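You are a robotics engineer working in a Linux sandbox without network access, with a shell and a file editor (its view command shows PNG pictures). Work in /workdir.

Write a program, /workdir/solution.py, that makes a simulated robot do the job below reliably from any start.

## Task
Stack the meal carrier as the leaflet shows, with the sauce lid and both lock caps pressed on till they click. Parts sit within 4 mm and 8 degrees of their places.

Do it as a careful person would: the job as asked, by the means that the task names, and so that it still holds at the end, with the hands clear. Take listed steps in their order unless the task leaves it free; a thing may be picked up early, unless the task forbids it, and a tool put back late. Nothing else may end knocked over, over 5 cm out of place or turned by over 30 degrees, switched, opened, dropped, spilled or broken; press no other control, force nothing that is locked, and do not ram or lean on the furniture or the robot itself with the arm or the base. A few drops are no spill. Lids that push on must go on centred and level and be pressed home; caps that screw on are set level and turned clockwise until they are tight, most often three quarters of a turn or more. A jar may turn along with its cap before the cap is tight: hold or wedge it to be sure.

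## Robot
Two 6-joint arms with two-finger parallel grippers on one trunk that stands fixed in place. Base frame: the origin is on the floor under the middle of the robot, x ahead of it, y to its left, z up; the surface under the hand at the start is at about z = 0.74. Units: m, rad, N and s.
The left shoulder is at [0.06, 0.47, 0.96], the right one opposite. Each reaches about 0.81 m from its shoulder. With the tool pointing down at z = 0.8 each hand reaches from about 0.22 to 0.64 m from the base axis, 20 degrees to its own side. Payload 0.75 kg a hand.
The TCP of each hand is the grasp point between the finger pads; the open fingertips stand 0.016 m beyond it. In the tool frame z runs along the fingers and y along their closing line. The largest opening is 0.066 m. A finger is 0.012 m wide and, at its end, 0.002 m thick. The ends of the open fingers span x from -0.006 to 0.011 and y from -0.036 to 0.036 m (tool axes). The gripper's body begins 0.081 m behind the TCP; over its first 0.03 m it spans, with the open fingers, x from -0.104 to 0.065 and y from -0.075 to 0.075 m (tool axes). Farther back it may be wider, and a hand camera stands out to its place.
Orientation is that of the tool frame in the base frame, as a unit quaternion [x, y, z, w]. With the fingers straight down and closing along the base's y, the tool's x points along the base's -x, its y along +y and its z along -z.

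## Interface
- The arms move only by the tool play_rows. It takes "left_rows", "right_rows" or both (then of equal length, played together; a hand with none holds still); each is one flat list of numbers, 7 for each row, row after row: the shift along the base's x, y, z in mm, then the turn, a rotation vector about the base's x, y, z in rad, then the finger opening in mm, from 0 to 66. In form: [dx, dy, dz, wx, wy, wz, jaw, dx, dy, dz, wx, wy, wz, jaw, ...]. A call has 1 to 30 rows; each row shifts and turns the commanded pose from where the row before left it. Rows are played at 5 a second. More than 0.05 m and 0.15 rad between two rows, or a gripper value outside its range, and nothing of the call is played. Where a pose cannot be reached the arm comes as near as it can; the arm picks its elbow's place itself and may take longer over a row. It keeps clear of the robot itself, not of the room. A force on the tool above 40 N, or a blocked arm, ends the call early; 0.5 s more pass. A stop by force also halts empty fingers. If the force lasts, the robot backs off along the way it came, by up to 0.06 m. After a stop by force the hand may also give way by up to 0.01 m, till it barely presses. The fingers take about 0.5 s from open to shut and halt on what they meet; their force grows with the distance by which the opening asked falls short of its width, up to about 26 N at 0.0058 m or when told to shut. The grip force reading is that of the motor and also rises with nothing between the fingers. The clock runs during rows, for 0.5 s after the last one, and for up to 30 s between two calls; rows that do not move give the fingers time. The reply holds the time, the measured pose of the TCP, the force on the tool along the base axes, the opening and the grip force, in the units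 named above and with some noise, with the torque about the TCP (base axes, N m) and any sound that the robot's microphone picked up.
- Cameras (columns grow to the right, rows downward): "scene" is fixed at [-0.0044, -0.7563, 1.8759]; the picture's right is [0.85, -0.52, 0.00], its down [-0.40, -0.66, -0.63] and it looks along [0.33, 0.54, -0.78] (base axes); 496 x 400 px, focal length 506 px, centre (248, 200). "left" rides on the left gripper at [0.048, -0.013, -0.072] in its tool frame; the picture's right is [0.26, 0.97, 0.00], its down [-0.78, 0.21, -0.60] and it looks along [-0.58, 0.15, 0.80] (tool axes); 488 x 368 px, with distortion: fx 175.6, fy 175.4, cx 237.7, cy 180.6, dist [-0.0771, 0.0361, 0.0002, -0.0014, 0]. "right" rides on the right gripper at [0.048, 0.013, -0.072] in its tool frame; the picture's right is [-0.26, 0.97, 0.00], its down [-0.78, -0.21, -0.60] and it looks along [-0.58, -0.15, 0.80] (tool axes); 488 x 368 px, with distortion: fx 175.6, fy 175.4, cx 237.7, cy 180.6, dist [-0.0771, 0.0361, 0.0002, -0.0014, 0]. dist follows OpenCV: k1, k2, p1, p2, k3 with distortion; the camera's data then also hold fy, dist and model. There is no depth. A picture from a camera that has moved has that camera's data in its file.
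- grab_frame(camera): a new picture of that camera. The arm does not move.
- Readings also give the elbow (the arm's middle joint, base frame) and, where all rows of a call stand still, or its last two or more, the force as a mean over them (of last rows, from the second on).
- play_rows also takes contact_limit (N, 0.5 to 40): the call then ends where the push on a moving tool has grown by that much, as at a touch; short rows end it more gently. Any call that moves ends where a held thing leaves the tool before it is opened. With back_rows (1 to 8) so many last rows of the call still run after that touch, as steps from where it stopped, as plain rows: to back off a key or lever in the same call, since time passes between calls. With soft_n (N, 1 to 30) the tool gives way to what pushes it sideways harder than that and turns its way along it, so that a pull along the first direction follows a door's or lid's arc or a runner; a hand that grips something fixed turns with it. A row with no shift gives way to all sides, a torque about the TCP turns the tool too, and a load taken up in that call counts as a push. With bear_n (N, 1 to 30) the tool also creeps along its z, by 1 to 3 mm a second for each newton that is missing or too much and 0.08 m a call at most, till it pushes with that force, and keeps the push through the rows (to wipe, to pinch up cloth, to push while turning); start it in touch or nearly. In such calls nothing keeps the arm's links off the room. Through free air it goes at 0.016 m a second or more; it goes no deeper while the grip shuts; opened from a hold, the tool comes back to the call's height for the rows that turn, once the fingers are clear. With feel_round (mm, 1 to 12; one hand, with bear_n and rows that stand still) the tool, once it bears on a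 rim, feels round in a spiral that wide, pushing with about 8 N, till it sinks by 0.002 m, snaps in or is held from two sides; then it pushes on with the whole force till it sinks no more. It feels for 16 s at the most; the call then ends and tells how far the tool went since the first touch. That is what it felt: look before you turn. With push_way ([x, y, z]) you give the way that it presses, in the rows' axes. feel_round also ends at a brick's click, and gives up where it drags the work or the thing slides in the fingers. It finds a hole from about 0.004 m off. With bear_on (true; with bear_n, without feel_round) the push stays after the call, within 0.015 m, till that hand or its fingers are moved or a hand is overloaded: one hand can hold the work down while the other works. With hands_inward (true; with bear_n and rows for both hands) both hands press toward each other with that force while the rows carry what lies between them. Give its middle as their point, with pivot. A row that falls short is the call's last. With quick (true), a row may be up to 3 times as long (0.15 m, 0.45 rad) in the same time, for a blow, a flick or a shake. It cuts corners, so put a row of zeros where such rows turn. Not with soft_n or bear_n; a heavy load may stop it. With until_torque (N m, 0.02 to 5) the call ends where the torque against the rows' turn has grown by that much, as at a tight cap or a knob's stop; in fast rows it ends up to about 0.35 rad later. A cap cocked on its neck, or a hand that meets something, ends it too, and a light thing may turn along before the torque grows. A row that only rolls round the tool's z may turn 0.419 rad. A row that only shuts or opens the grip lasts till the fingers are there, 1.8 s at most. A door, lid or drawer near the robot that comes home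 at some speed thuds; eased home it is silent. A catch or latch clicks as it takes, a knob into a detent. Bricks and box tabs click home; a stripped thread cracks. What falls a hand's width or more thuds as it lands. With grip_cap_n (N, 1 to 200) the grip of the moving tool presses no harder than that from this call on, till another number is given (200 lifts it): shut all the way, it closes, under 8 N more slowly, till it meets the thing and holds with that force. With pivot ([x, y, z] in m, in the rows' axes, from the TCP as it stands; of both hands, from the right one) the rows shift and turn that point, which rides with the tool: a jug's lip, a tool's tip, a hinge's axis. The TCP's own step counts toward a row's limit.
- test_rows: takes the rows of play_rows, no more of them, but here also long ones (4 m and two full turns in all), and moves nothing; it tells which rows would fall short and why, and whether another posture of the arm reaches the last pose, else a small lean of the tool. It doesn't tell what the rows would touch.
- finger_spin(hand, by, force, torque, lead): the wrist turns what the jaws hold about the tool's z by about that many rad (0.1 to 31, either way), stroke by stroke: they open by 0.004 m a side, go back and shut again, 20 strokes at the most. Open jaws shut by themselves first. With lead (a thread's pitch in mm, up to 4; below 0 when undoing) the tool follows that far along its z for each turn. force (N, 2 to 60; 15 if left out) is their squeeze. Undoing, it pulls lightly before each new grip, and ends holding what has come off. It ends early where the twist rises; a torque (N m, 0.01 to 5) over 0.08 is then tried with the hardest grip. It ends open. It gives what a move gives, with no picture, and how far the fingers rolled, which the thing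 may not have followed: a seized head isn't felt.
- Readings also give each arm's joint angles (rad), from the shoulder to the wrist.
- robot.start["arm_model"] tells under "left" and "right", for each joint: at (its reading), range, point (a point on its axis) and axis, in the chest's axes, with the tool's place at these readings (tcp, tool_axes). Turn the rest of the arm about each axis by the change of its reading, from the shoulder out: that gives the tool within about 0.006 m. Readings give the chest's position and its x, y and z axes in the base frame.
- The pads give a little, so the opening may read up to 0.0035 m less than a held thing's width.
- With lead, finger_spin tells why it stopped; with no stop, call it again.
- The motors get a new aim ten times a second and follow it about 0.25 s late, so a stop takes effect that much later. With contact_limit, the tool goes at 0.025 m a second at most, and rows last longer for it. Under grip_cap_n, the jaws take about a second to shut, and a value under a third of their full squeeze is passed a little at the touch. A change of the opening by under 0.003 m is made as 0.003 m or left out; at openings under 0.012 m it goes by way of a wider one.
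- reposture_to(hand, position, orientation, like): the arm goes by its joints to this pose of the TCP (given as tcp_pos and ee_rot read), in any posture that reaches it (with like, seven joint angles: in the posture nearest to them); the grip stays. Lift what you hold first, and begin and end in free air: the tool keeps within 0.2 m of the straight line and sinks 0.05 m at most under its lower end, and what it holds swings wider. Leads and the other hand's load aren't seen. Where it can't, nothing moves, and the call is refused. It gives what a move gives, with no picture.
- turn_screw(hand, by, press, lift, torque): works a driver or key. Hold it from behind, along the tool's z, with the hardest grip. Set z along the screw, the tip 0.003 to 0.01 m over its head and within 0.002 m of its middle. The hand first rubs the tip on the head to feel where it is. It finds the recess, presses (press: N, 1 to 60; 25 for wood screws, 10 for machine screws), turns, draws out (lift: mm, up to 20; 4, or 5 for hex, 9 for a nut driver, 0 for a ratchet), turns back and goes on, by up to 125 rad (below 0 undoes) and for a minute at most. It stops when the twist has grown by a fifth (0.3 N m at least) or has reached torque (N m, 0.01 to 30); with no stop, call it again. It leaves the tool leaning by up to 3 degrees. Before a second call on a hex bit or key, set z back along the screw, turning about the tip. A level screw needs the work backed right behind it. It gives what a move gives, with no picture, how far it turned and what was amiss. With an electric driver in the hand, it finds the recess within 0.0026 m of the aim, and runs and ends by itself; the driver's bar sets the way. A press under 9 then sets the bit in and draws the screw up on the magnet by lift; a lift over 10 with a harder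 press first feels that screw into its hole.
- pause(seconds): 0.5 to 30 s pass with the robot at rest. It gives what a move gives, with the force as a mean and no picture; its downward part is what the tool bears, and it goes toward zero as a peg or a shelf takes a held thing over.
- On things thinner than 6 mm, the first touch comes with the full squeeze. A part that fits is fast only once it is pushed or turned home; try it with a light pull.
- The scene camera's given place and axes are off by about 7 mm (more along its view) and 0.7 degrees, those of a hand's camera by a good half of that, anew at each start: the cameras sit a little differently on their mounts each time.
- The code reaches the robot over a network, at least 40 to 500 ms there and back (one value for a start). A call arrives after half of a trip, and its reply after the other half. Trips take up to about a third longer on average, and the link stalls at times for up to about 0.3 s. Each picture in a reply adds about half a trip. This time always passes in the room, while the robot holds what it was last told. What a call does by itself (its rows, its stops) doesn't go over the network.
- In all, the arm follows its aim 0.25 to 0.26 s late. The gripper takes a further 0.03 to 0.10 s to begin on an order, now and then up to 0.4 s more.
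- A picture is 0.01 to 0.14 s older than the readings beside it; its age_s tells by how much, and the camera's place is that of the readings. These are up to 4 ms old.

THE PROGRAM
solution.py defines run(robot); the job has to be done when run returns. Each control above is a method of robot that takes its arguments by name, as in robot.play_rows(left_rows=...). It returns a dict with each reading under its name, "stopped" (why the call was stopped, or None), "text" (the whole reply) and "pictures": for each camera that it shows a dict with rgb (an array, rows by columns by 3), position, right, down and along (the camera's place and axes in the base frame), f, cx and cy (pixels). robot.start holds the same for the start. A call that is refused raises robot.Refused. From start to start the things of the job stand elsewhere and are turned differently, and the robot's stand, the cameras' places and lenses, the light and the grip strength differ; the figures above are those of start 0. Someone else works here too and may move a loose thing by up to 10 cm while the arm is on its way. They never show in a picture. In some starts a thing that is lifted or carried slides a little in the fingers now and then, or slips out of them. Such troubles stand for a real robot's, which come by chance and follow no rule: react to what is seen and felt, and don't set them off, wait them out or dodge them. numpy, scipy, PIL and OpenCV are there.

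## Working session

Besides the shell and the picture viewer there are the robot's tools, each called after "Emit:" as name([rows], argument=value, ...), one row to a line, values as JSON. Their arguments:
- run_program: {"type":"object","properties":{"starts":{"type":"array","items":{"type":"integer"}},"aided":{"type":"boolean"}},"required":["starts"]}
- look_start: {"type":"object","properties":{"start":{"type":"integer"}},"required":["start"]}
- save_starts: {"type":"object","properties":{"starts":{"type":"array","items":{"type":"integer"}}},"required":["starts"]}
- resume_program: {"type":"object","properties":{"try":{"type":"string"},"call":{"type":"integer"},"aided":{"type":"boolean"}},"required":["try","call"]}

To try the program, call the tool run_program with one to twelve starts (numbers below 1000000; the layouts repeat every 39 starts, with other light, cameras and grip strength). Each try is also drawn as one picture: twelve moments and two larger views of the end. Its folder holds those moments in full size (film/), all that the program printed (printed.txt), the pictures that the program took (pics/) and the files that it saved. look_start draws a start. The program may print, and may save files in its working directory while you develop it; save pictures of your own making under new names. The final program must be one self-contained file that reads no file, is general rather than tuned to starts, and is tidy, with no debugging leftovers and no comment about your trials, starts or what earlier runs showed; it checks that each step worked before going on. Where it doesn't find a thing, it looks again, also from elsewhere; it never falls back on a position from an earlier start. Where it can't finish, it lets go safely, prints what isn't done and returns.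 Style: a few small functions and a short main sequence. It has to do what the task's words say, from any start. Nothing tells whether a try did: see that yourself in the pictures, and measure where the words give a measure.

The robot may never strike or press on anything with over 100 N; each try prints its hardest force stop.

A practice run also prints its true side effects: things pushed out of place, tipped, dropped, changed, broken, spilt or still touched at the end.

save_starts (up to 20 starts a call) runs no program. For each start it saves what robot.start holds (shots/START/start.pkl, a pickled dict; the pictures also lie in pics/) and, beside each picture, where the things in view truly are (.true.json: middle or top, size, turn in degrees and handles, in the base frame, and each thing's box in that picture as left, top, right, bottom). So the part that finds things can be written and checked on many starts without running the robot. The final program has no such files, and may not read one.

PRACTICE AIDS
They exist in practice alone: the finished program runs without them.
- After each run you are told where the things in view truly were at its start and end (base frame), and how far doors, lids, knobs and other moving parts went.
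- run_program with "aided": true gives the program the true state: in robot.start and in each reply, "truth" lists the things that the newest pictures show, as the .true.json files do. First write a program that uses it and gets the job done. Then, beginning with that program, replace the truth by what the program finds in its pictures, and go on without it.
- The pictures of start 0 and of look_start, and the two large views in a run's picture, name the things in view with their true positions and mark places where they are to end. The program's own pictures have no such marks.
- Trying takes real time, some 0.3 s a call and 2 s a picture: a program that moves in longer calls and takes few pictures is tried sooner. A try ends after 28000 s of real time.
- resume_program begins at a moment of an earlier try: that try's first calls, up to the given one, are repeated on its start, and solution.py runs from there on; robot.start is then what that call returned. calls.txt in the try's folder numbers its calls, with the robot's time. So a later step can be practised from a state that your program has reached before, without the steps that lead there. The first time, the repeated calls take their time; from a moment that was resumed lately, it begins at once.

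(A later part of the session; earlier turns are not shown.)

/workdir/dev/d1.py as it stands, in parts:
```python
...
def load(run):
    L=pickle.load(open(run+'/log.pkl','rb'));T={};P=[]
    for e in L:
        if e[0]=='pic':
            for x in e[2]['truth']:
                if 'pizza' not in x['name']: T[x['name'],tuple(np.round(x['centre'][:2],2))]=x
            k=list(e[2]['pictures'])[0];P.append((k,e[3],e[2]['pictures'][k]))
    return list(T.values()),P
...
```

View /workdir/v/a.png

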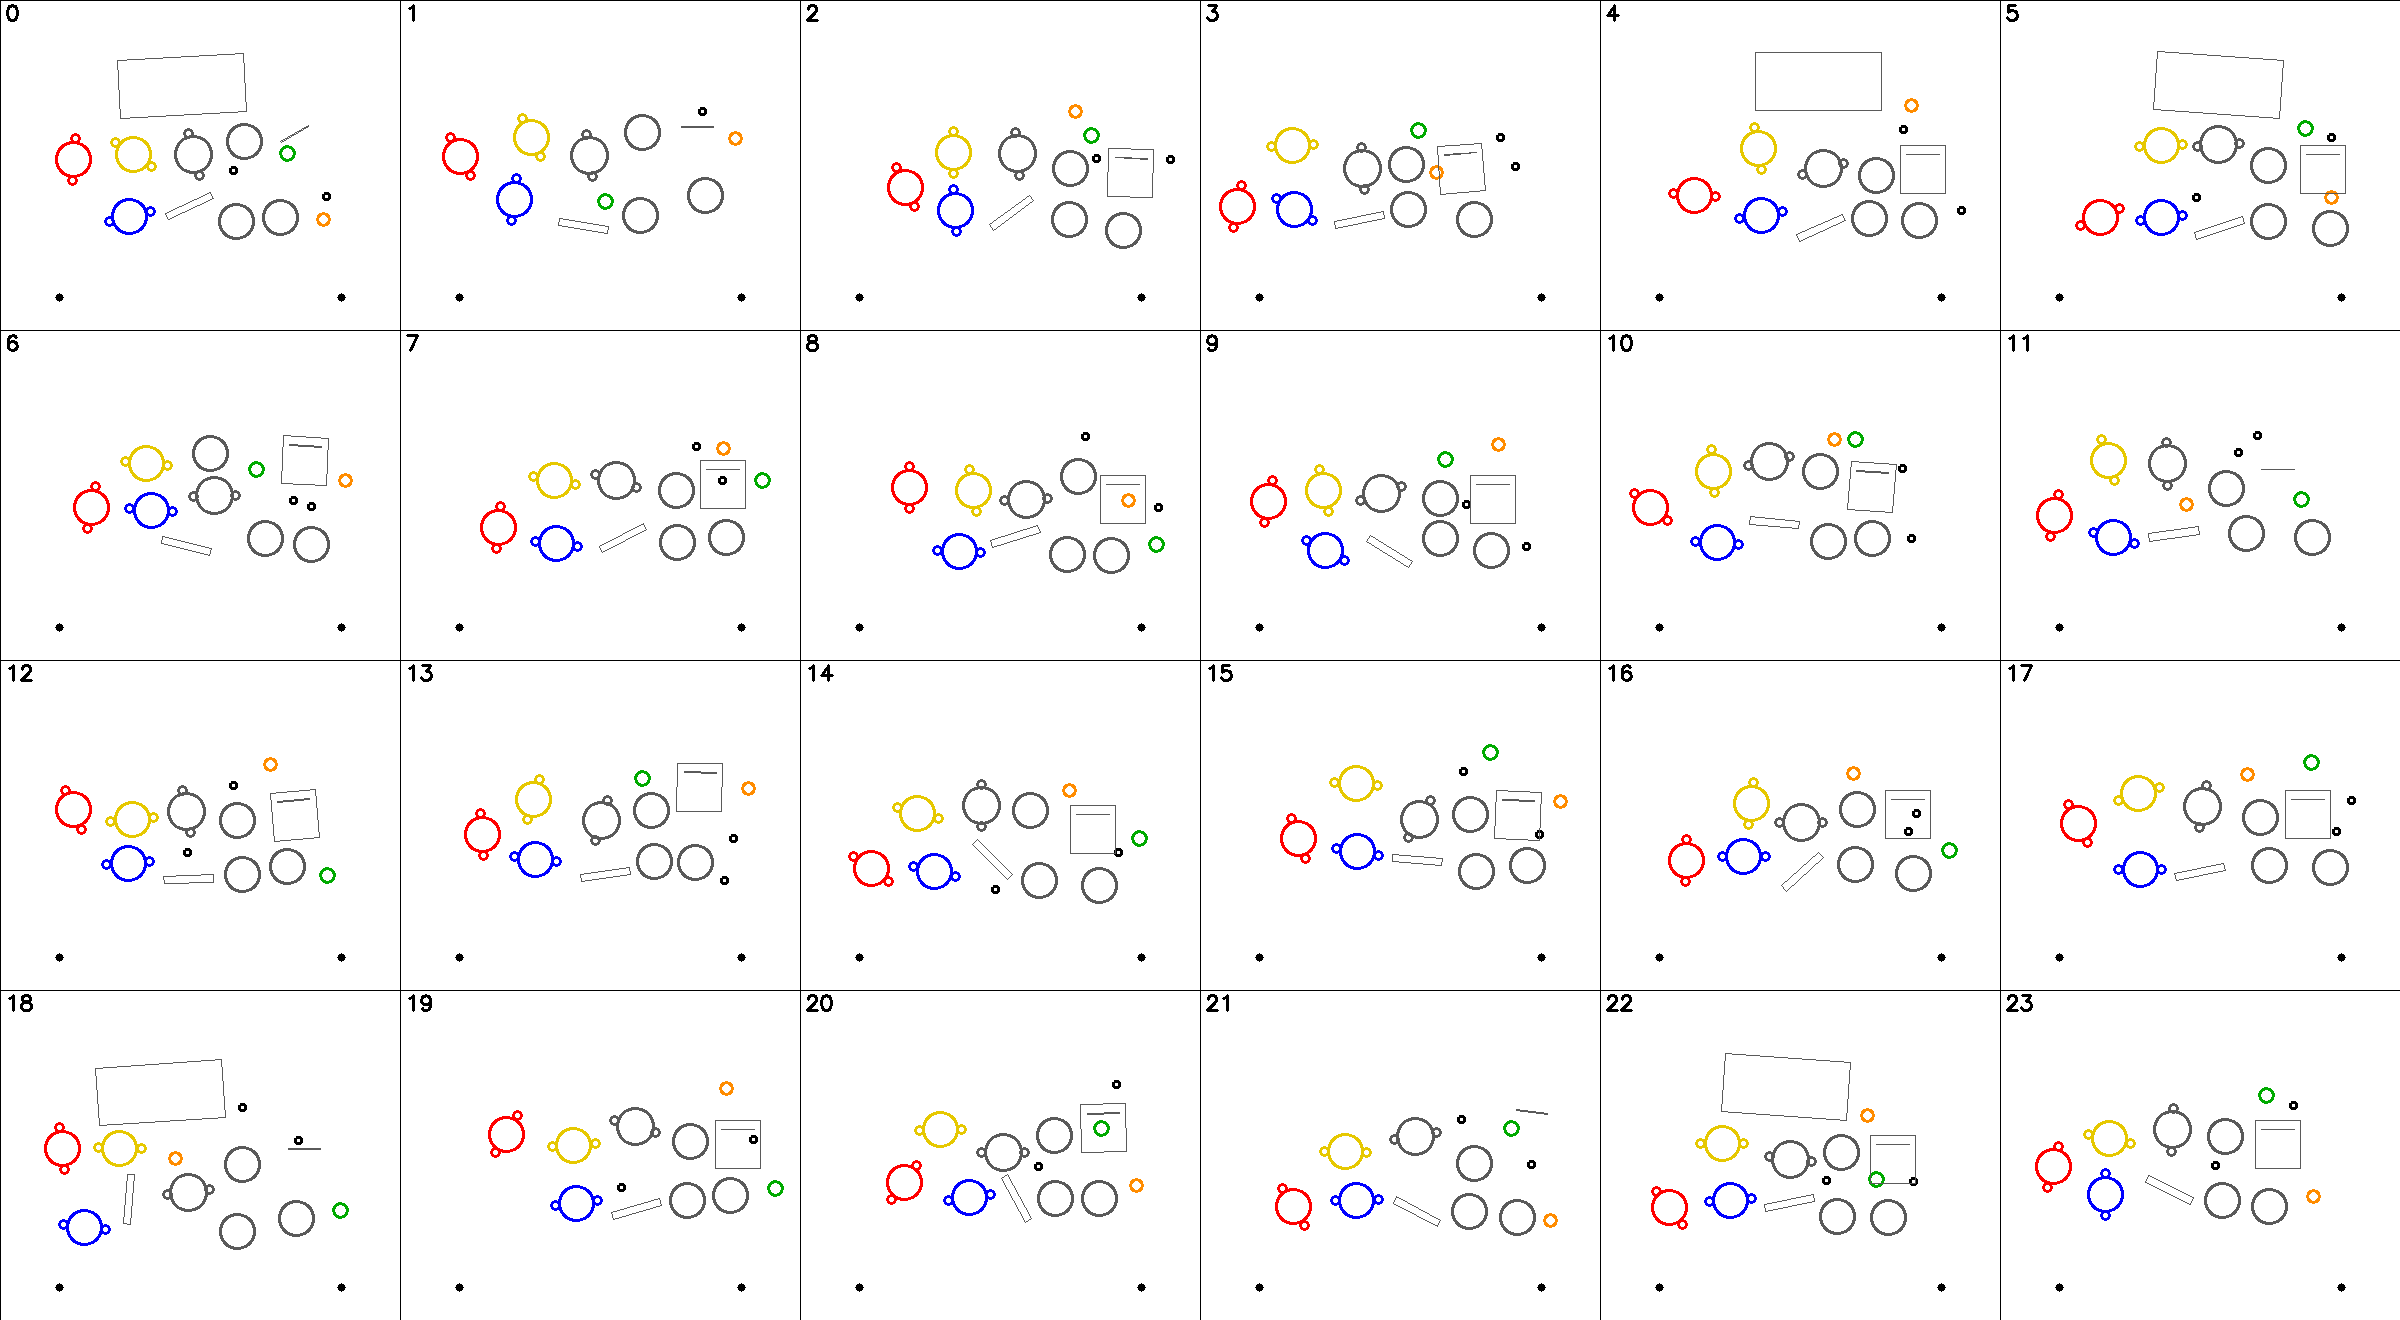

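```bash
cd /workdir; for f in f1 f2 f3 s2 e1 e2 e3 e4 p6 p7 p8 p9 p10; do echo "## $f"; cat dev/$f.py; done; ls -la runs/01[0-8]*/solution.py
```

```text
## f1
from vis0 import *
import glob
A={}
for run in sorted(glob.glob('runs/0*_start*')):
    try: L=pickle.load(open(run+'/log.pkl','rb'))
    except Exception as e: continue
    last={}
    for e in L:
        if e[0]=='rows':
            d=[x for x in e if isinstance(x,dict)][0]
            for s in('left','right'):
                if s+'_grip_width' in d: last[s]=d[s+'_grip_width']
        if e[0]=='pic':
            for k,p in e[2]['pictures'].items():
                if k in last: A.setdefault((k,round(last[k]*1000/2)*2,run[-2:]),[]).append(p['rgb'])
for k in sorted(A): print(k,len(A[k]))
pickle.dump(A,open('v/fing.pkl','wb'))
## f2
from vis0 import *
A=pickle.load(open('v/fing.pkl','rb'))
ims=[]
for k in (('right',66,'t0'),('right',18,'t0'),('right',40,'t0'),('left',20,'t0')):
    m=np.array(A[k]).astype('f');m=np.sqrt(m/255).mean(0)*255
    im=cv2.resize(m.astype('uint8')[100:,:,::-1],None,fx=2,fy=2,interpolation=cv2.INTER_CUBIC)
    for x in range(0,488,50): cv2.line(im,(2*x,0),(2*x,10),(0,255,0));cv2.putText(im,str(x),(2*x,22),0,.4,(0,255,0))
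    for y in range(100,368,50): cv2.line(im,(0,2*(y-100)),(10,2*(y-100)),(0,255,0));cv2.putText(im,str(y),(12,2*(y-100)+4),0,.4,(0,255,0))
    ims.append(im)
tile(ims,2,'v/a.png')
## f3
from vis0 import *
from scipy.optimize import least_squares
d=pickle.load(open('shots/0/start.pkl','rb'))
v=View(d['pictures']['right']);v.c=np.array([48.4,12.8,-72.2])*1e-3;v.R=np.array([[-.257,-.775,-.577],[.966,-.206,-.153],[0,-.597,.802]])
O={'tipU':[(66,-1,178,158),(66,1,292.5,130.5),(17.8,-1,217,149),(17.8,1,248.5,141),(40,-1,198,154),(40,1,268.5,135.5)],
'tipL':[(66,-1,184.5,171.5),(66,1,293.5,145),(40,-1,204,166),(40,1,269.5,149)],
'knee':[(66,-1,150,330),(66,1,385,316),(17.8,-1,208,327),(17.8,1,303,320),(40,-1,180,327),(40,1,339,318)],
'jin':[(66,1,470,240),(17.8,-1,125,282),(17.8,1,298,259),(40,-1,82,288),(40,1,368.5,251)],
'jout':[(17.8,-1,51,292),(17.8,1,424,244)],
'notch':[(66,-1,102,219),(66,1,368,166),(17.8,-1,168,206),(40,-1,137,214),(40,1,313,178)],
'notchout':[(66,-1,62,225),(66,1,452,146),(17.8,-1,122,212),(17.8,1,335,167),(40,-1,95,217),(40,1,380,158)],
'lobetop':[(17.8,-1,78,217),(17.8,1,368,160),(40,1,440,146)],
'lobeside':[(17.8,-1,41,265),(17.8,1,421,215)],
'basein':[(66,-1,124,368),(66,1,427,368),(17.8,-1,196,368),(17.8,1,312,368),(40,-1,161,368),(40,1,362,368)],
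}
for k,o in O.items():
    f=lambda p:np.concatenate([v.proj(np.array([p[0],g*(w/2+p[1]),p[2]])*1e-3)-[a,b] for w,g,a,b in o])
    s=least_squares(f,[0,0,-20]);print(k,s.x.round(1),np.abs(s.fun).max().round(1))
## s2
from vis0 import *
import os
exec(open('/workdir/dev/arm2.py').read());exec(open('/workdir/dev/s1.py').read())
class R: start=pickle.load(open('/workdir/shots/0/start.pkl','rb'))
X,Y=np.meshgrid(np.arange(.19,.82,.004),np.arange(-.65,.62,.004),indexing='ij');P=np.stack([X,Y,X*0+.75],-1)
cnt=0;best=0
for side in('left','right'):
    a=Arm(R,side);v=View(R.start['pictures'][side]);m=np.ones((368,488),'uint8')
    for poly in ([(0,225),(95,205),(180,150),(192,170),(160,330),(130,368),(0,368)],[(286,124),(430,138),(488,127),(488,368),(420,368),(378,320),(286,148)]): cv2.fillPoly(m,[np.array(poly)],0)
    v.mask=(m if a.g>0 else m[:,::-1])>0;g=a.g
    M=np.array([[-.257*g,-.775,-.577],[.966,-.206*g,-.153*g],[0,-.597,.802]]);prev=None
    for s in SURVEY+SURVEY[:1]:
        p,Q=spose(g,s);q=a.solve(p,Q);v.c=p+Q@[.0484,.0128*g,-.0722];v.R=Q@M
        if prev is not None:
            pts=np.array([[0,0,.016],[-.104,0,-.081],[.065,0,-.07],[0,.075,-.075],[0,-.075,-.075]])
            z=min((a.fk(x)[0]+pts@a.fk(x)[1].T)[:,2].min() for x in np.linspace(prev,q,20))
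        else: z=0
        prev=q;print(side,q.round(2),round(z,3))
        if s is SURVEY[0] and z: break
        ok=v.ok(v.proj(P))&((P-v.c)@v.R[:,2]>.05)&(np.linalg.norm(P-v.c,axis=2)<.55);cnt=cnt+ok
print(np.bincount(cnt.ravel()))
cv2.imwrite('v/a.png',cv2.resize(cv2.applyColorMap((cnt[::-1,::-1]*25).astype('uint8'),cv2.COLORMAP_JET),None,fx=4,fy=4,interpolation=0))
## e1
def run(robot):
    L=Arm(robot,'left');R=Arm(robot,'right')
    R.go([.3,-.45,1.05])
    p,Q=campose('left',np.array([.56,.12,1.07]),[.76,.06,.89],up=(0,0,-1));jump(L,p+[-.05,.05,.05],Q);L.go(p,Q);L.pic()
    for y in (.18,.06,-.03):
        p,Q=campose('left',np.array([.625,y+.03,1.02]),[.76,y,.92],up=(0,0,-1));print(ik('left',p,Q));L.go(p,Q);L.pic()
    p,Q=campose('left',np.array([.58,.19,.93]),[.7,.14,.81],up=(0,0,-1));print(ik('left',p,Q));L.go(p+[0,0,.1],Q);L.go(p,Q);L.pic()
    L.go(L.cp+[-.05,.05,.1])
    for c,l in (([.535,.222,.93],[.535,.222,.75]),([.328,.234,.93],[.328,.234,.75]),([.364,.036,.90],[.364,.036,.75])):
        p,Q=aim('left',c,l,True);print(ik('left',p,Q));L.go(p+[0,0,.05],Q);L.go(p,Q);L.pic()
    L.go(L.cp+[0,0,.1])
    L.go([.35,.3,1.0])
    for c,l in (([.6,-.316,.90],[.6,-.316,.75]),([.35,-.41,.88],[.35,-.41,.75]),([.325,-.267,.88],[.325,-.267,.75])):
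        p,Q=aim('right',c,l,True)
        if c[0]==.6: jump(R,p+[-.05,0,.08],Q)
        print(ik('right',p,Q));R.go(p+[0,0,.05],Q);R.go(p,Q);R.pic()
    save()
## e2
def run(robot):
    L=Arm(robot,'left');R=Arm(robot,'right')
    PK={'left':[.15,.65,1.05],'right':[.15,-.65,1.05]}
    for a in (R,L): jgo(a,[.3,.4*(1 if a is L else -1),1.1],tool(a.side,[.3,.4*(1 if a is L else -1),1.1],0,0))
    L.pic(cam='scene')
    for p,t,r in [([.3,-.3,.92],0,0),([.3,-.3,.92],0,90),([.3,-.3,.92],0,170),([.3,-.3,.92],0,-90),([.3,-.3,.92],0,-170),([.3,-.3,.85],0,0),
                  ([.3,-.15,.85],0,0),([.35,-.15,.85],0,170),([.5,-.2,.87],0,170),([.5,-.2,.87],25,170),([.45,-.2,.87],0,90),([.45,-.2,.87],0,0),([.45,-.2,.87],-15,0),([.45,-.25,.87],0,-90),([.32,-.15,1.0],0,0),([.32,-.15,1.0],0,-170),([.3,-.4,.9],0,0)]:
        if jgo(R,p,tool('right',p,t,r)): R.pic()
    jgo(R,[.3,-.4,1.1],tool('right',[.3,-.4,1.1],0,0))
    for p,t,r in [([.33,.3,.92],0,0),([.33,.3,.92],0,90),([.33,.3,.92],0,170),([.33,.3,.92],0,-90),([.33,.3,.92],0,-170),([.28,.26,.86],0,0),
                  ([.3,.1,.87],0,0),([.35,.15,.87],0,170),([.5,.3,.89],0,170),([.5,.3,.89],25,170),([.45,.3,.89],0,90),([.45,.3,.89],0,0),([.45,.3,.89],-15,0),([.45,.3,.89],0,-90),([.32,.15,1.0],0,0),([.32,.15,1.0],0,-170),([.3,.4,.9],0,0)]:
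        if jgo(L,p,tool('left',p,t,r)): L.pic()
    jgo(L,[.3,.3,1.1],tool('left',[.3,.3,1.1],0,0))
    p,Q=campose('left',np.array([.3,.12,1.12]),[.3,-.1,1.12],up=(0,0,1));jump(L,p,Q)
    for jaw in (66,0):
        for yaw in (0,90):
            jgo(R,[.3,-.1,1.05],rz(np.radians(yaw))@DOWN,jaw,rest=4);L.pic();R.pic()
    save()
## e3
def run(robot):
    L=Arm(robot,'left');R=Arm(robot,'right');out=[]
    jump(L,[.3,.4,1.05],tool('left',[.3,.4,1.05],0,0))
    for a,p in ((R,[.32,-.05,.9]),(R,[.3,-.3,.85]),(L,[.32,.1,.95])):
        if a is L: jump(R,[.3,-.4,1.05],tool('right',[.3,-.4,1.05],0,0))
        jump(a,p,tool(a.side,p,0,60));q0=ik(a.side,a.cp,a.cR);S=[]
        for k in [0,0,1,2,3,4,5,6,7,8,8,7,6,5,4,3,2,1,0,-1,-2,-3,-4,-4,-3,-2,-1,0,1,2,3,4,-4,4,-4]:
            q=q0+k*.005*np.array([1,-1,0,1,1,1,1]);P,Q=fk(a.side,q)
            d=a.rows([[*((P-a.cp)*1000),*vr(Q@a.cR.T),66]]);a.cp,a.cR=P,Q
            S.append((k,q,a.q,a.p,a.R,a.F,d['clock']))
            if len(S) in(2,11,35):
                d=robot.pause(seconds=3);a.take(d);S.append((k,q,a.q,a.p,a.R,a.F,d['clock']))
        out.append((a.side,S))
    pickle.dump(out,open('o.pkl','wb'))
## e4
def run(robot):
  try:
    L=Arm(robot,'left');R=Arm(robot,'right')
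    L.go([.3,.35,1.08],tool(L.az([.3,.35]),0,0))
    S=np.array([.30,-.12,1.03])
    def show(tag,dz=0,dist=.14):
        R.go(R.p+[0,0,.15],line=True,step=.03);R.pic(tag+' own');R.go(S,tool(rad(90),0,90),rest=2);L.pic(tag)
        R.go(S,tool(rad(90),60,90)if 0 else tool(rad(90),50,0),rest=2);L.pic(tag)
    def pick(p,Q,jaw=66):
        R.jaw=jaw;p=np.array(p);R.go(p+[0,0,.15],Q);R.go(p+[0,0,.03],tol=1,line=True);R.go(p,tol=1,line=True,step=.015);R.pic('before');R.grip(0);R.keep=(p,Q)
    def back():
        p,Q=R.keep;R.go(p+[0,0,.15],Q);R.go(p+[0,0,.02],tol=1,line=True);R.go(p,line=True,step=.01);R.grip(66);R.go(p+[0,0,.15],line=True)
    L.go([.42,.15,1.1],tool(rad(-70),40,-90))
    R.go([.3,-.3,1.05],tool(R.az([.3,-.3]),0,0))
    L.go(*(lambda Q:(S+[0,.16,-.012]-Q@[.048,-.013,-.072],Q))(tool(rad(-90),90,-90)@ry(rad(15))),rest=2)
    for tag,p in (('lid',[.325,-.267,.746+.016]),('cap',[.396,-.422,.749+.016]),('tub',[.318,-.412,.755+.016]),('slid',[.539,-.292,.7505+.016])):
        pick(p,tool(R.az(p),0,0),40 if tag=='lid' else 66)
        R.go(R.p+[0,0,.15],line=True,step=.03);R.pic(tag+' own');R.go(S,tool(rad(90),0,90 if tag=='lid' else 0),rest=2);L.pic(tag)
        if tag!='tub': R.go(S+[0,.01,0],tool(rad(90),50,0),rest=2);L.pic(tag)
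        back()
    p=[.604,-.316,.770+.016];pick(p,tool(rad(-60+180),0,0),30);R.go(R.p+[0,0,.15],line=True,step=.02);R.pic('div own');R.go(S,tool(rad(90),0,90),rest=2);L.pic('div');R.pic('div')
  finally: save()
## p6
def run(robot):
  try:
    L=Arm(robot,'left');R=Arm(robot,'right');R.R=tool(89,25,0)
    def tl(tag):
        R.pic();print('  ',tag,[(x['centre'],x['tilt'],x['foot_top_z']) for x in LOG[-1][2]['truth'] if x['name'] in('carrier lid','blue carrier pot') and x['centre'][2]>.77])
    tl('start');p0=np.array([.3649-.004,-.0058,.8325])
    for off in ([0,0,0],[.002,0,0],[-.003,0,0],[0,.003,0]):
        R.go(p0+off,tol=.8,line=.01);tl('above');R.up(-.027,.005,contact_limit=6);tl('in %s'%off)
    for off in ([.004,0,0],[-.003,-.003,0]):
        R.go(p0+off,tol=.8,line=.01);R.up(-.008,.005);tl('above');R.send([],rest=2,bear_n=6,feel_round=6,push_way=[0,0,-1]);print(R.d['clock'],R.pose()[0],R.F);tl('felt %s'%off)
  finally: save()
## p7
def run(robot):
  try:
    L=Arm(robot,'left');R=Arm(robot,'right');R.R=Q=tool(89,25,0);R.grip(40);R.go(R.p-Q[:,2]*.08,line=.03)
    pot(L,R,'yellow carrier pot',[.535,.222],146,.802)
    F,yaw=where(L,'yellow carrier pot');N='sauce tub';Q=tool(90,20,0);pick(R,np.array([.318,-.412,.756])-Q[:,2]*.016,Q);Q=tool(89,20,0);t=F-Q[:,2]*.016
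    R.go(t+Z*.95-U(90)*.1,Q);R.go(t+Z*.86,line=.03);align(R,L,N,F[:2],z=.822,n=2);R.pic('tub own',show=[N,'yellow']);p0=R.p
    for off in ([.002,0,0],[0,-.003,0],[-.004,0,0],[0,0,0]):
        R.go(p0+off,tol=.8,line=.01);L.pic('above %s'%off,show=[N]);R.up(-.02,.004,contact_limit=6);L.pic('in',show=[N,'yellow'])
    R.grip(52)
    R.go(R.p-Q[:,2]*.08,line=.03);R.pic('tub done',show=[N]);c=R.T[N]['centre'];R.go(R.p+[0,-.1,.08],line=.04)
    N='sauce lid';Q=tool(20,20,0);pick(R,np.array([.538,-.293,.7525])-Q[:,2]*.016,Q);Q=tool(89,20,0);t=F-Q[:,2]*.016
    R.go(t+Z*.95-U(90)*.1,Q);R.go(t+Z*.86,line=.03);align(R,L,N,c[:2],z=.84,n=2);R.pic('slid own',show=['sauce']);L.pic('slid',show=['sauce'])
  finally: save()
## p8
def run(robot):
  try:
    L=Arm(robot,'left');R=Arm(robot,'right');R.R=Q=tool(89,20,0);p0=np.array([0.3609,-0.002,0.8612])
    for off in ([-.004,0,0],[0,.003,0],[.002,0,0]):
        R.go(p0+off,tol=.8,line=.01);L.pic('above %s'%off,show=['sauce lid']);R.up(-.02,.004,contact_limit=5);L.pic('in',show=['sauce'])
    for k in range(5):
        R.up(-.006,.003);L.pic('press',show=['sauce'])
    R.grip(60);R.go(p0-Q[:,2]*.06,line=.03);R.pic('done',show=['sauce']);L.pic('done')
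    R.go(R.p+[0,-.1,.08],line=.04)
    lid(L,R,[.325,-.267],.859)
    pot(L,R,'red carrier pot',[.518,.421],86,.859)
    L.go([.3,.2,1.1],tool(-70,40,180));watch(L,[.36,0,.92],-90,30,.2,12)
    lid(L,R,[.579,-.147],.916)
    R.go([.33,-.22,1.02],tool(70,30,90));watch(R,[.36,0,.94],90,25,.19,12);F,yaw=where(R)
    L.go([.33,.3,1.05],tool(0,0,0));Q=tool(0,15,0);pick(L,np.array([.328,.42,.765])-Q[:,2]*.016,Q,50,.22);Q=tool(yaw,15,0);N='carrier handle'
    L.go(F+Z*.995+[0,.08,0],Q);L.go(F+Z*.995,Q);align(L,R,N,F[:2],yaw,z=.945);R.pic('above',show=[N]);L.pic('own');L.up(-.032,.004,contact_limit=8);R.pic('in',show=[N]);L.grip(40);L.go(L.p+[-.01,.02,.06],line=.02)
    R.pic('handle',show=[N,'frame']);L.go(L.p+[0,.1,.03],line=.04)
  finally: save()
## p9
def run(robot):
  try:
    L=Arm(robot,'left');R=Arm(robot,'right');R.R=Q=tool(89,20,0);p0=np.array([0.3609,-0.002,0.8612])
    R.go(p0,tol=.8,line=.01);L.pic('above',show=['sauce']);R.up(-.006,.003,tol=.8);L.pic('near',show=['sauce']);R.push(2,.004);L.pic('in',show=['sauce'])
    for F in (5,9,13,18,24):
        R.push(F,.008);L.pic('press',show=['sauce'])
    R.push(0,.008);R.grip(60);R.go(p0-Q[:,2]*.06,line=.03);R.pic('done',show=['sauce']);L.pic('done')
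  finally: save()
## p10
def run(robot):
  try:
    L=Arm(robot,'left');R=Arm(robot,'right');N='lock cap'
    def tl(tag):
        L.pic(tag);T=[x for x in LOG[-1][2]['truth'] if x['name']==N and x['centre'][2]>.8];print('  ',tag,[(x['centre'],x['tilt'],x['foot_top_z']) for x in T],L.T['carrier frame']['centre'],L.T['carrier frame']['yaw']);return T
    watch(L,[.36,0,.945],-90,20,.17,10);F,yaw=where(L)
    for g,xy,offs in ((1,[.481,-.113],([.004,0,0],[0,-.003,0],[0,.002,0],[0,0,0])),(-1,[.396,-.422],([-.002,0,0],))):
        rod=F+g*U(yaw)*.071;R.go([.33,-.22,1.02],tool(70,30,0));Q=tool(40 if g>0 else 70,25,0);pick(R,np.array([*xy,.749])-Q[:,2]*.016,Q,40);R.pic('own');Q=tool(52 if g>0 else 70,25,0);t=rod-Q[:,2]*.016
        R.go(t+Z*.99+[0,-.08,0],Q);R.go(t+Z*.975,Q);R.go(t+Z*.957,tol=1,line=.01);T=min(tl('cap'),key=lambda x:-x['centre'][2]);p0=R.pose()[0]+rod+Z*.9525-T['centre'];R.pic('own')
        for off in offs:
            R.go(p0+off,tol=.8,line=.01);tl('above %s'%off);R.push(1,.016);tl('in')
        for Fz in (5,9,13,18):
            R.push(Fz,.018);tl('press')
        R.push(0,.018);R.grip(40);R.go(R.p-Q[:,2]*.05,line=.02);R.pic('done');tl('done')
  finally: save()
-rw-r--r-- 1 agent agent 6620 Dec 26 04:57 runs/010_start0/solution.py
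-rw-r--r-- 1 agent agent 6937 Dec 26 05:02 runs/011_start0/solution.py
-rw-r--r-- 1 agent agent 7170 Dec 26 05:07 runs/012_start0/solution.py
-rw-r--r-- 1 agent agent 8498 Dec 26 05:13 runs/013_start0/solution.py
-rw-r--r-- 1 agent agent 8298 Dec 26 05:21 runs/014_start0/solution.py
-rw-r--r-- 1 agent agent 8620 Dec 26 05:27 runs/015_start0/solution.py
-rw-r--r-- 1 agent agent 8822 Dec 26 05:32 runs/016_start0/solution.py
-rw-r--r-- 1 agent agent 8387 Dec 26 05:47 runs/017_start0/solution.py
-rw-r--r-- 1 agent agent 9077 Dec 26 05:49 runs/018_start0/solution.py
```

```bash
cd /workdir; for f in p1 p2 p3 p4 p5; do echo "## $f"; cat dev/$f.py; done; for r in 010 011; do echo "#### $r"; cut -c1-220 runs/${r}_start0/printed.txt | head -60; done
```

```text
## p1
def run(robot):
  try:
    L=Arm(robot,'left');R=Arm(robot,'right')
    R.go([.3,-.3,1.08],tool(35,0,0))
    Q=tool(-65,0,0);p=np.array([.364,.036,.767+.016])
    L.go(p+Z*.15,Q);L.go(p+Z*.04,line=.03,tol=1.5);L.go(p,line=.015);L.pic('handle pre');L.grip(0);L.up(.2);L.pic('handle own',show=['handle'])
    L.go([.33,.03,1.0],tool(0,0,0))
    watch(R,[.33,.03,.98],90,20,.17,30);R.pic('handle side',show=['handle'])
    R.go([.3,-.3,1.08],tool(35,0,0))
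    p=np.array([.33,.42,.784]);L.go(p+Z*.2,tool(0,0,0));L.go(p+Z*.02,line=.03,tol=2);L.go(p,line=.01);L.grip(66);L.up(.25,.04)
    L.pic('handle down',show=['handle'])
    rod=np.array([.535,.021,.915])-U(15)*.071;Q=tool(105,50,0);p=rod-Q[:,2]*.004
    R.go(p-Q[:,2]*.08+Z*.05,Q);R.go(p-Q[:,2]*.04,tol=1.5);R.go(p,line=.015,tol=1);R.pic('rod pre');R.grip(0);R.pic('rod',show=['frame']);R.up(.04,.01);R.pic('rod up',show=['frame'])
    rod=np.array([.37,0,.915])-U(0)*.071;Q=tool(90,50,0);p=rod-Q[:,2]*.004
    R.go(p+Z*.04,Q,line=.015);R.pic('rod there',show=['frame']);R.go(p,line=.008);R.grip(66);R.go(p-Q[:,2]*.06,line=.02);R.pic('frame',show=['frame'])
    R.go([.33,-.25,1.05],tool(80,30,90))
    watch(R,[.37,0,.95],90,25,.17,25);R.pic('frame side',show=['frame'])
    c=np.array([.328,.234,.775+.016]);Q=tool(-77,0,0);p=c+U(-77+90-18)*.056;Q=tool(-77-18,0,0)
    L.jaw=30;L.go(p+Z*.15,Q);L.go(p+Z*.04,line=.03,tol=1.5);L.go(p,line=.015);L.pic('pot pre');L.grip(0);L.up(.03,.01);L.pic('pot own',show=['blue']);L.up(.2)
    L.pic('pot own',show=['blue']);R.pic('pot far',show=['blue'])
  finally: save()
## p2
def run(robot):
  try:
    L=Arm(robot,'left');R=Arm(robot,'right')
    rod=np.array([.5,.012,.895])-U(15)*.071;Q=tool(85,60,0);p=rod+Q[:,2]*.018
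    R.go([.3,-.2,1.0],tool(60,40,90));R.go(p-Q[:,2]*.10+Z*.03,Q);R.go(p-Q[:,2]*.06,tol=1.5);R.go(p,line=.015,tol=1);R.grip(0);R.pic('rod',show=['frame'])
    R.up(.03,.008);R.pic('lift',show=['frame'])
    R.go(R.p+[-.07,0,0],line=.012);R.pic('drag',show=['frame'])
    Q=tool(70,60,0);R.go(np.array([.30,.0,.925])+Q[:,2]*.018,Q,line=.01);R.pic('drag',show=['frame'])
    R.up(-.03,.008);R.pic('down',show=['frame'])
    R.grip(66);R.go(R.p-R.R[:,2]*.08,line=.02);R.pic('frame',show=['frame'])
    R.go([.28,-.2,1.02],tool(60,40,90))
    L.go([.371,.056,1.005],tool(18,0,0))
    watch(R,[.371,.0,.96],90,5,.19,8);R.pic('pot side',show=['frame','blue'])
    watch(R,[.371,.0,.96],90,30,.19,8);R.pic('pot side',show=['frame','blue'])
    watch(R,[.371,.0,.96],115,40,.19,8);R.pic('pot side',show=['frame','blue'])
  finally: save()
## p3
def run(robot):
  try:
    L=Arm(robot,'left');R=Arm(robot,'right');L.R=tool(18,0,0)
    watch(R,[.358,-.007,.94],90,25,.19,12)
    F=np.array([.358,-.007]);N='blue carrier pot'
    align(L,R,N,F,-3,z=.918);R.pic('above',show=['frame','blue']);p0=L.p
    for off in ([0,0,0],[.003,0,0],[0,.005,0],[-.007,0,0]):
        L.go(p0+off,tol=.7);R.pic('off',show=['frame','blue']);L.up(-.03,.004,contact_limit=12);R.pic('in',show=['frame','blue']);L.go(p0+off,line=.008)
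    R.pic('f');f=R.T['carrier frame'];align(L,R,N,f['centre'][:2],f['yaw'],n=1)
    L.up(-.03,.004,contact_limit=12);R.pic('in',show=['frame','blue']);L.up(-.135,.008);R.pic('low',show=['frame','blue']);L.up(-.015,.004,contact_limit=8);R.pic('low',show=['frame','blue'])
    L.grip(20);L.up(.06,.015);L.go(L.p+[-.02,.1,.1],line=.04);R.pic('end',show=['frame','blue'])
  finally: save()
## p4
def run(robot):
  try:
    L=Arm(robot,'left');R=Arm(robot,'right')
    F,yaw=where(R);N='pot divider'
    R.go([.33,-.25,1.02],tool(60,20,90))
    watch(L,F+Z*.80,-90,55,.19,12);L.pic('blue',show=['frame','blue'])
    Q=tool(-60,22,0)
    p=np.array([.604,-.316,.770])-Q[:,2]*.016
    pick(R,p,Q,30,.1);R.go([.45,-.3,.95],tool(20,22,0));R.pic('own',show=[N]);Q=tool(yaw+90,22,0)
    R.go(F+Z*.93-Q[:,2]*.016+[0,-.08,0],Q);R.go(F+Z*(.805+.021)-Q[:,2]*.016,line=.03,tol=1)
    align(R,L,N,F[:2],yaw+90,z=.802,n=2);R.pic('own',show=[N]);L.pic('above',show=[N,'blue'])
    for k in range(4): R.up(-.0135,.0045,contact_limit=10);L.pic('in',show=[N,'blue'])
    R.pic('own',show=[N])
    R.grip(20);R.go(R.p-Q[:,2]*.06,line=.02);L.pic('done',show=[N,'blue'])
  finally: save()
## p5
def run(robot):
  try:
    L=Arm(robot,'left');R=Arm(robot,'right');R.go([.33,-.2,1.0],tool(50,20,0))
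    lid(L,R,[.312,-.123],.802,[.004,0,0])
    pot(L,R,'yellow carrier pot',[.535,.222],146,.802)
    F,yaw=where(L);N='sauce tub';Q=tool(90,20,0);pick(R,np.array([.318,-.412,.753])-Q[:,2]*.016,Q);Q=tool(yaw+90,20,0);t=F-Q[:,2]*.016
    R.go(t+Z*.95-U(90)*.1,Q);R.go(t+Z*.86,line=.03);align(R,L,N,F[:2]+[.002,0],z=.82,n=1);R.pic('tub own',show=[N,'yellow']);L.pic('tub',show=[N]);R.up(-.018,.003,contact_limit=8);L.pic('tub in',show=[N]);R.grip(52)
    R.go(R.p-Q[:,2]*.08,line=.03);R.pic('tub done',show=[N]);c=R.T[N]['centre'];R.go(R.p+[0,-.1,.08],line=.04)
    N='sauce lid';Q=tool(20,20,0);pick(R,np.array([.538,-.293,.7515])-Q[:,2]*.016,Q);Q=tool(yaw+90,20,0);t=F-Q[:,2]*.016
    R.go(t+Z*.95-U(90)*.1,Q);R.go(t+Z*.86,line=.03);align(R,L,N,c[:2],z=.84,n=2);R.pic('slid own',show=['sauce']);L.pic('slid',show=['sauce'])
  finally: save()
#### 010
r 113.8 [ 0.3 -0.2  1. ] err [-0.6  1.4  0.9] [ 0.8 -0.6 -0.6] F [2. 1. 0.] w 0.066
r 117.9 [ 0.4252 -0.0771  0.966 ] err [ 0.7 -2.4 -3.3] [0.6 0.3 0.6] F [-3. -2.  0.] w 0.066
r 121.9 [ 0.4282 -0.0426  0.916 ] err [-2.   1.  -2.3] [ 2.  -0.4 -0.9] [ 0.2  0.3 -2.1] [0.1 0.5 0. ] F [-3. -1.  0.] w 0.066
r 125.0 [0.4328 0.0092 0.886 ] err [0.2 1.7 0.8] [ 0.5 -0.5 -1.1] [0.1 0.  0.3] F [-3. -2.  1.] w 0.066
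right grip 0 0.002 26.0
  T rod carrier frame [0.5, 0.012, 0.839] 15.0 0 [0.74, 0.938]
r 129.3 [0.4328 0.0092 0.916 ] err [ -1.5  -2.6 -14.6] [-1.5  2.  -0.5] F [-1.  0. -7.] w 0.0022
  T lift carrier frame [0.494, 0.007, 0.85] 14.0 5 [0.744, 0.956]
r 132.1 [0.3628 0.0092 0.916 ] err [ 1.8 -0.8 -0.5] [-0.1 -0.5 -0.1] F [ 4.  4. -5.] w 0.0
  T drag carrier frame [0.429, -0.002, 0.841] 12.0 1 [0.74, 0.942]
r 135.0 [0.3053 0.0146 0.916 ] err [-1.2 -0.1  1.8] [0.5 0.1 0.4] F [ 3.  4. -5.] w 0.0
  T drag carrier frame [0.363, -0.01, 0.842] -1.0 2 [0.74, 0.944]
r 137.5 [0.3053 0.0146 0.886 ] err [-8.   8.7 21.6] [ 3.  -1.2  1.3] F [-3. -2. 11.] w 0.0
  T down carrier frame [0.358, -0.007, 0.839] -3.0 0 [0.74, 0.938]
right grip 66 0.066 0.1
r 142.0 [ 0.2816 -0.0505  0.926 ] err [ 3.6 -2.4 -2.9] [-0.7 -0.  -0.5] F [ 2.  2. -2.] w 0.066
  T frame carrier frame [0.358, -0.007, 0.839] -3.0 0 [0.74, 0.938]
r 146.8 [ 0.28 -0.2   1.02] err [ 3.2 -1.5  6. ] [ 1.4 -1.8 -1.1] F [2. 2. 0.] w 0.066
l 150.8 [0.371 0.056 1.005] err [0.4 1.1 7.1] [ 1.8 -0.3 -0.2] F [-5.  5. -4.] w 0.0022
r 154.8 [ 0.358  -0.1149  0.9324] err [ 3.8  2.  -3. ] [-0.2 -0.7 -0.4] F [-2. -1.  1.] w 0.066
  T pot side carrier frame [0.358, -0.007, 0.839] -3.0 0 [0.74, 0.938]
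  T pot side blue carrier pot [0.384, 0.001, 0.985] 29.0 2 [0.953, 1.016]
r 157.5 [ 0.358  -0.1158  0.9835] err [ 1.1 -1.  -1.1] [-0.3 -0.2 -0.3] F [-0. -0. -2.] w 0.066
  T pot side carrier frame [0.358, -0.007, 0.839] -3.0 0 [0.74, 0.938]
  T pot side blue carrier pot [0.384, 0.001, 0.985] 29.0 2 [0.953, 1.016]
r 160.1 [ 0.4057 -0.1051  1.0033] err [ 1.1 -4.  -4.1] [-0.6  0.3  0. ] F [-3. -1. -0.] w 0.066
  T pot side carrier frame [0.358, -0.007, 0.839] -3.0 0 [0.74, 0.938]
  T pot side blue carrier pot [0.384, 0.001, 0.985] 29.0 2 [0.953, 1.016]
#### 011
r 162.9 [ 0.345  -0.1198  0.9573] err [ 1.5  1.4 -2.2] [0.1 0.3 0.2] F [ 3.  1. -2.] w 0.066
  T  carrier frame [0.359, 0.0, 0.839] -1.0 0 [0.74, 0.938]
  T  blue carrier pot [0.384, 0.0, 0.984] 29.0 2 [0.954, 1.015]
l 169.2 [0.377  0.0469 1.0122] err [-1.2 -2.2 -4.4] [ 0.7 -0.8 -4.5] [ 1.7  0.9 -0.9] [-0.   0.2 -0.6] [0.  0.  0.1] F [ 2. -3. -3.] w 0.0022
  T  carrier frame [0.359, 0.0, 0.839] -1.0 0 [0.74, 0.938]
  T  blue carrier pot [0.358, -0.007, 0.986] -2.0 1 [0.957, 1.014]
l 177.7 [0.3779 0.0467 0.9725] err [-1.5  0.2 -4. ] [-1.2 -0.9 -2.9] [ 0.9  0.  -2.5] [-1.3  0.3 -2.1] [ 1.1 -1.5 -1.6] [ 0.6  0.6 -1.8] [-0.1 -0.3 -0. ] F [ 3. -5. -2.] w 0.0022
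  T above carrier frame [0.359, 0.0, 0.839] -1.0 0 [0.74, 0.938]
  T above blue carrier pot [0.359, -0.006, 0.945] -3.0 1 [0.916, 0.974]
l 185.9 [0.3779 0.0467 0.9725] err [-1.2  1.1  1.8] [ 1.3 -0.4  3.6] [ 0.2 -1.2  3.5] [-0.4  1.4  3.5] [-0.3 -1.6  3.4] [-0.4  0.6  4.6] [ 0.  0. -0.] F [-2.  3. -2.] w 0.0022
  T off carrier frame [0.359, 0.0, 0.839] -1.0 0 [0.74, 0.938]
  T off blue carrier pot [0.358, -0.006, 0.951] -3.0 1 [0.923, 0.979]
l 189.9 [0.3779 0.0467 0.9425] err [2.4 1.  3.7] [-0.1 -0.4 -0.5] F [1. 0. 1.] w 0.002
  T in carrier frame [0.359, 0.0, 0.839] -1.0 0 [0.74, 0.938]
  T in blue carrier pot [0.361, -0.006, 0.921] -5.0 5 [0.885, 0.957]
l 192.4 [0.3779 0.0467 0.9725] err [ 0.2  0.5 -1.9] [-0.1 -0.  -0.3] F [-3.  4. -4.] w 0.002
l 200.0 [0.3809 0.0467 0.9725] err [-1.1 -0.8  2.7] [ 0.2 -0.2  3.4] [-1.5 -0.1  3.1] [1.  0.5 4.2] [-1.9  0.9  4. ] [ 1.4 -1.8  3.8] [ 0.  -0.1 -0.1] F [-1. -1. -2.] w 0.002
  T off carrier frame [0.359, 0.0, 0.839] -1.0 0 [0.74, 0.938]
  T off blue carrier pot [0.364, -0.009, 0.95] -4.0 5 [0.915, 0.986]
l 203.5 [0.3809 0.0467 0.9425] err [ 3.1 -3.1 -1. ] [-0.6 -0.6  0.3] F [ 4. -6. -1.] w 0.002
  T in carrier frame [0.359, 0.0, 0.839] -1.0 0 [0.74, 0.938]
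  T in blue carrier pot [0.363, -0.01, 0.917] -5.0 7 [0.878, 0.956]
l 206.0 [0.3809 0.0467 0.9725] err [ 0.4 -0.5 -1. ] [-0.1  0.2 -0.3] F [ 0. -1. -3.] w 0.002
l 212.5 [0.3779 0.0517 0.9725] err [ 1.1 -0.4 -4.4] [-0.7  1.7 -3.5] [-0.1  0.5 -2.8] [ 1.2 -0.  -1.3] [ 0.1 -0.5 -0.9] [-0.   0.3  0. ] F [ 3. -2. -2.] w 0.002
  T off carrier frame [0.36, 0.001, 0.839] 0.0 0 [0.74, 0.938]
  T off blue carrier pot [0.356, -0.002, 0.947] -5.0 8 [0.905, 0.988]
l 216.2 [0.3779 0.0517 0.9425] err [ 1.5 -1.9  5.5] [-0.9 -0.9  0. ] F [ 2. -3.  5.] w 0.002
  T in carrier frame [0.36, 0.001, 0.839] 0.0 0 [0.74, 0.938]
  T in blue carrier pot [0.36, -0.004, 0.924] -5.0 3 [0.892, 0.957]
l 218.7 [0.3779 0.0517 0.9725] err [-1.3 -0.5  5.1] [-0.3  0.1 -0.1] F [-4.  4. -3.] w 0.0018
l 226.4 [0.3709 0.0467 0.9725] err [ 0.8  1.2 -0.3] [-0.5  0.4 -1. ] [ 0.1 -1.1 -2.3] [-1.1  1.4 -2.9] [ 0.2  0.4 -2.7] [-0.1 -0.7 -2.6] [-0.2 -0.  -0.2] F [-2.  2. -2.] w 0.0018
  T off carrier frame [0.36, 0.001, 0.839] 0.0 0 [0.74, 0.938]
  T off blue carrier pot [0.351, -0.008, 0.944] -5.0 1 [0.915, 0.974]
l 229.6 [0.3709 0.0467 0.9425] err [ 1.1 -1.1  0.1] [-0.6 -0.1  0.6] F [ 3. -4.  1.] w 0.0018
  T in carrier frame [0.36, 0.001, 0.839] 0.0 0 [0.74, 0.938]
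  T in blue carrier pot [0.351, -0.008, 0.919] -5.0 7 [0.882, 0.956]
l 232.0 [0.3709 0.0467 0.9725] err [2.3 1.9 2. ] [ 0.4 -0.1  0.2] F [-2.  5. -4.] w 0.0018
  T  carrier frame [0.36, 0.001, 0.839] 0.0 0 [0.74, 0.938]
  T  blue carrier pot [0.352, -0.004, 0.949] -5.0 7 [0.91, 0.988]
l 240.7 [0.3766 0.0553 0.9745] err [-1.5 -0.4 -4.9] [ 0.5  0.8 -2.5] [-0.9 -0.6 -1.1] [-0.1 -1.2 -0.6] [-0.2  1.8 -0.6] [ 0.4 -1.1  1.5] [-0.7 -0.5  0. ] F [ 1. -1. -2.] w 0.0018
l 243.8 [0.3766 0.0553 0.9445] err [ 0.5 -0.7  4.6] [-0.8 -0.3  0.2] F [ 0. -0.  0.] w 0.0018
  T in carrier frame [0.361, 0.002, 0.839] -2.0 0 [0.74, 0.938]
  T in blue carrier pot [0.361, 0.0, 0.924] -1.0 6 [0.888, 0.961]
l 249.1 [0.3766 0.0553 0.8095] err [-1.3  0.1  4.4] [-0.1  0.1 -0.4] F [-1.  0. -1.] w 0.0018
  T low carrier frame [0.361, 0.001, 0.839] -1.0 0 [0.74, 0.938]
  T low blue carrier pot [0.359, 0.001, 0.789] -1.0 6 [0.751, 0.827]
   !! stopped in row 5 (left hand): the force on the tool changed by as much as was asked; the commanded pose now lies on the row's line, as far along as the tool got ["stopped in row 5 (left hand): the force on the tool
l 251.7 [0.3766 0.0553 0.7945] err [-0.5 -0.3  7.3] [ 0.   0.2 -0.5] F [-1. -0.  0.] w 0.0018
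  T low carrier frame [0.361, 0.001, 0.839] -1.0 0 [0.74, 0.938]
  T low blue carrier pot [0.36, 0.001, 0.778] -2.0 5 [0.742, 0.814]
left grip 20 0.0198 0.0
l 255.8 [0.3766 0.0553 0.8545] err [-0.1  1.4 -3.8] [0.7 0.4 0.7] F [-1. -1. -2.] w 0.0198
l 257.7 [0.3566 0.1553 0.9545] err [-1.2 -0.3  3.1] [-0.1  0.1  0.3] F [ 4. -3.  0.] w 0.0198
  T end carrier frame [0.361, 0.001, 0.839] -1.0 0 [0.74, 0.938]
  T end blue carrier pot [0.36, 0.001, 0.772] -1.0 0 [0.745, 0.8]
```

```bash
cd /workdir; cat > dev/g1.py <<'E'
from lib import *
import json
for run in sorted(glob.glob('runs/019_*')):
    L=pickle.load(open(run+'/log.pkl','rb'))
    for side in('left','right'):
        R=[e for e in L if e[0]=='rows' and e[1]==side and not e[6]]
        lag=np.array([e[3]-e[5] for e in R]);d=np.array([e[5]-e[4] for e in R]);o=[]
        for j in range(6):
            m=abs(d[:,j])>.03;A=np.c_[np.ones(m.sum()),np.sign(d[m,j])];x=np.linalg.lstsq(A,lag[m,j],rcond=None)[0]
            o.append('%5.1f %4.1f (%3.1f)'%(x[0]*1e3,x[1]*1e3,np.std(A@x-lag[m,j])*1e3))
        print(run[-7:],side[0],' | '.join(o))
S={}
for i in range(39):
    for c in('scene','left','right'):
        for x in json.load(open(f'shots/{i}/pics/000_{c}.true.json'))['things']:
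            if 'pizza' in x['name']: S[i,x['name']]=x
for run in sorted(glob.glob('runs/019_*')):
    for e in pickle.load(open(run+'/log.pkl','rb')):
        if e[0]=='pic':
            for x in e[2]['truth']:
                if 'pizza' in x['name']: S[int(run.split('start')[1]),x['name']]=x
for k in sorted(S)[:30]: print(k,S[k]['centre'],S[k]['size'],S[k]['yaw'],S[k]['foot_top_z'])
E
python dev/g1.py
```

```text
_start0 l  -0.2  1.9 (2.3) | -19.2  8.7 (6.8) | -11.9  6.6 (8.8) |   1.3  2.5 (2.0) |   4.8  2.8 (8.4) |  -2.8  2.5 (3.7)
_start0 r  -3.2  2.3 (3.8) | -17.0  9.6 (6.9) |  -9.0 10.8 (6.6) |   5.5  4.3 (5.0) |   5.1  6.3 (7.3) |  -3.5  1.4 (6.2)
_start1 l  -3.1  1.6 (3.9) | -19.6  8.3 (6.5) |  -7.2  8.9 (5.4) |   1.6  3.8 (3.7) |   2.4  5.2 (5.9) |  -3.6  5.1 (4.5)
_start1 r   7.9  2.5 (4.1) | -15.8  9.0 (3.7) | -14.4  7.8 (6.5) |  -8.5  5.8 (4.7) |   9.0  4.8 (6.9) |   9.9  5.9 (4.9)
start11 l  -5.1  3.3 (4.7) | -17.9  8.8 (6.0) | -10.7  7.1 (4.2) |   5.0  3.8 (2.9) |   2.7  9.0 (5.5) |  -6.4  5.7 (5.8)
start11 r  -4.6  4.7 (4.1) | -17.6  9.5 (5.6) | -11.4  7.7 (4.4) |   6.5  1.6 (3.5) |   6.8  3.2 (4.6) |  -7.1  2.7 (5.8)
start13 l  -1.9  3.1 (2.8) | -15.7  9.5 (7.3) | -10.8  9.5 (3.9) |   1.9  3.0 (4.0) |   3.3  4.5 (3.5) |  -1.8  3.6 (4.4)
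start13 r  -2.4  3.9 (3.3) | -19.2  9.6 (5.0) |  -9.6  7.7 (5.7) |   1.0  4.7 (3.0) |   2.5  6.3 (5.6) |  -2.6  4.8 (4.4)
start17 l  -1.8  1.8 (4.2) | -13.4  8.8 (4.7) |  -8.9  8.4 (6.3) |   1.4  1.7 (1.7) |   0.8  9.0 (6.7) |  -1.8  1.9 (4.3)
start17 r   0.5  2.8 (7.1) | -16.5  9.0 (5.6) | -13.7 10.0 (4.4) |   3.3  5.7 (3.6) |   5.7  4.5 (4.7) |   1.3  4.1 (6.8)
start23 l  -2.7  4.2 (3.2) | -19.2  8.2 (5.0) |  -9.3  8.0 (4.8) |   3.2  5.5 (4.8) |   4.0  6.8 (5.9) |  -4.0  4.1 (3.4)
start23 r  -5.1  4.1 (3.2) | -17.0  7.6 (4.7) |  -8.7  7.1 (4.2) |   4.5  1.2 (2.1) |   2.8  5.7 (3.8) |  -5.2  5.0 (4.8)
_start3 l  -4.2  5.3 (2.6) | -19.7  8.9 (6.0) |  -9.0  8.8 (6.0) |   4.1  4.0 (4.2) |   3.8  8.1 (5.1) |  -3.4  5.3 (5.1)
_start3 r  -3.2  3.4 (2.2) | -15.3  7.7 (8.6) | -13.0  4.4 (5.4) |   3.9  1.9 (3.0) |   4.4  4.7 (5.6) |  -3.4  1.5 (4.9)
start31 l  -4.4  4.2 (2.8) | -16.4  6.7 (6.5) |  -9.3  5.0 (6.6) |   3.0  4.4 (3.8) |   1.7  4.5 (8.1) |  -4.9  4.5 (5.0)
start31 r   1.2  1.8 (5.2) | -15.8 10.0 (4.7) | -10.4  8.4 (4.1) |   0.7  7.0 (6.5) |  -0.0  8.2 (5.4) |   2.8  6.3 (3.3)
start35 l  -2.3  2.1 (3.4) | -17.5 12.9 (10.1) |  -9.0 12.9 (8.2) |   1.4  6.3 (4.1) |   4.3  6.6 (7.0) |  -3.2  6.7 (4.5)
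start35 r   1.3  0.3 (3.3) | -18.1  6.7 (7.3) |  -6.8  4.6 (9.7) |   1.6  6.8 (3.5) |  -1.8  6.6 (7.4) |   1.9  4.0 (5.0)
_start5 l  -1.8  2.2 (1.3) | -14.6  5.0 (5.7) |  -7.8  7.3 (4.8) |   1.2  2.5 (3.6) |   0.3  4.4 (4.8) |  -3.2  3.7 (3.8)
_start5 r  -2.4  2.7 (4.9) | -18.1  9.7 (4.6) | -11.5  6.6 (3.9) |   4.5  6.2 (4.6) |   2.6  5.8 (4.9) |  -3.5  5.0 (5.8)
_start7 l  -1.2  2.2 (2.9) | -16.0 10.1 (6.8) | -11.1  9.0 (4.0) |   2.9  1.9 (2.2) |   5.6  4.9 (4.6) |  -2.0  2.2 (3.8)
_start7 r   0.2  4.7 (4.3) | -19.3  7.6 (4.6) | -10.1  7.5 (3.6) |   1.4  7.1 (6.4) |   1.8  4.2 (3.7) |  -0.4  6.9 (4.5)
_start9 l  -3.9  3.9 (5.3) | -17.3  8.3 (5.3) |  -9.3  7.3 (5.0) |   3.6  1.6 (2.1) |   4.4  4.5 (5.4) |  -5.5  5.0 (6.0)
_start9 r  -2.9  5.1 (4.1) | -16.0 10.0 (7.1) | -13.8  9.2 (6.7) |   3.3  3.8 (5.9) |   8.2  5.4 (4.6) |  -4.0  4.7 (6.7)Traceback (most recent call last):
  File "/workdir/dev/g1.py", line 22, in <module>
    for k in sorted(S)[:30]: print(k,S[k]['centre'],S[k]['size'],S[k]['yaw'],S[k]['foot_top_z'])
                                                    ~~~~^^^^^^^^
KeyError: 'size'
```

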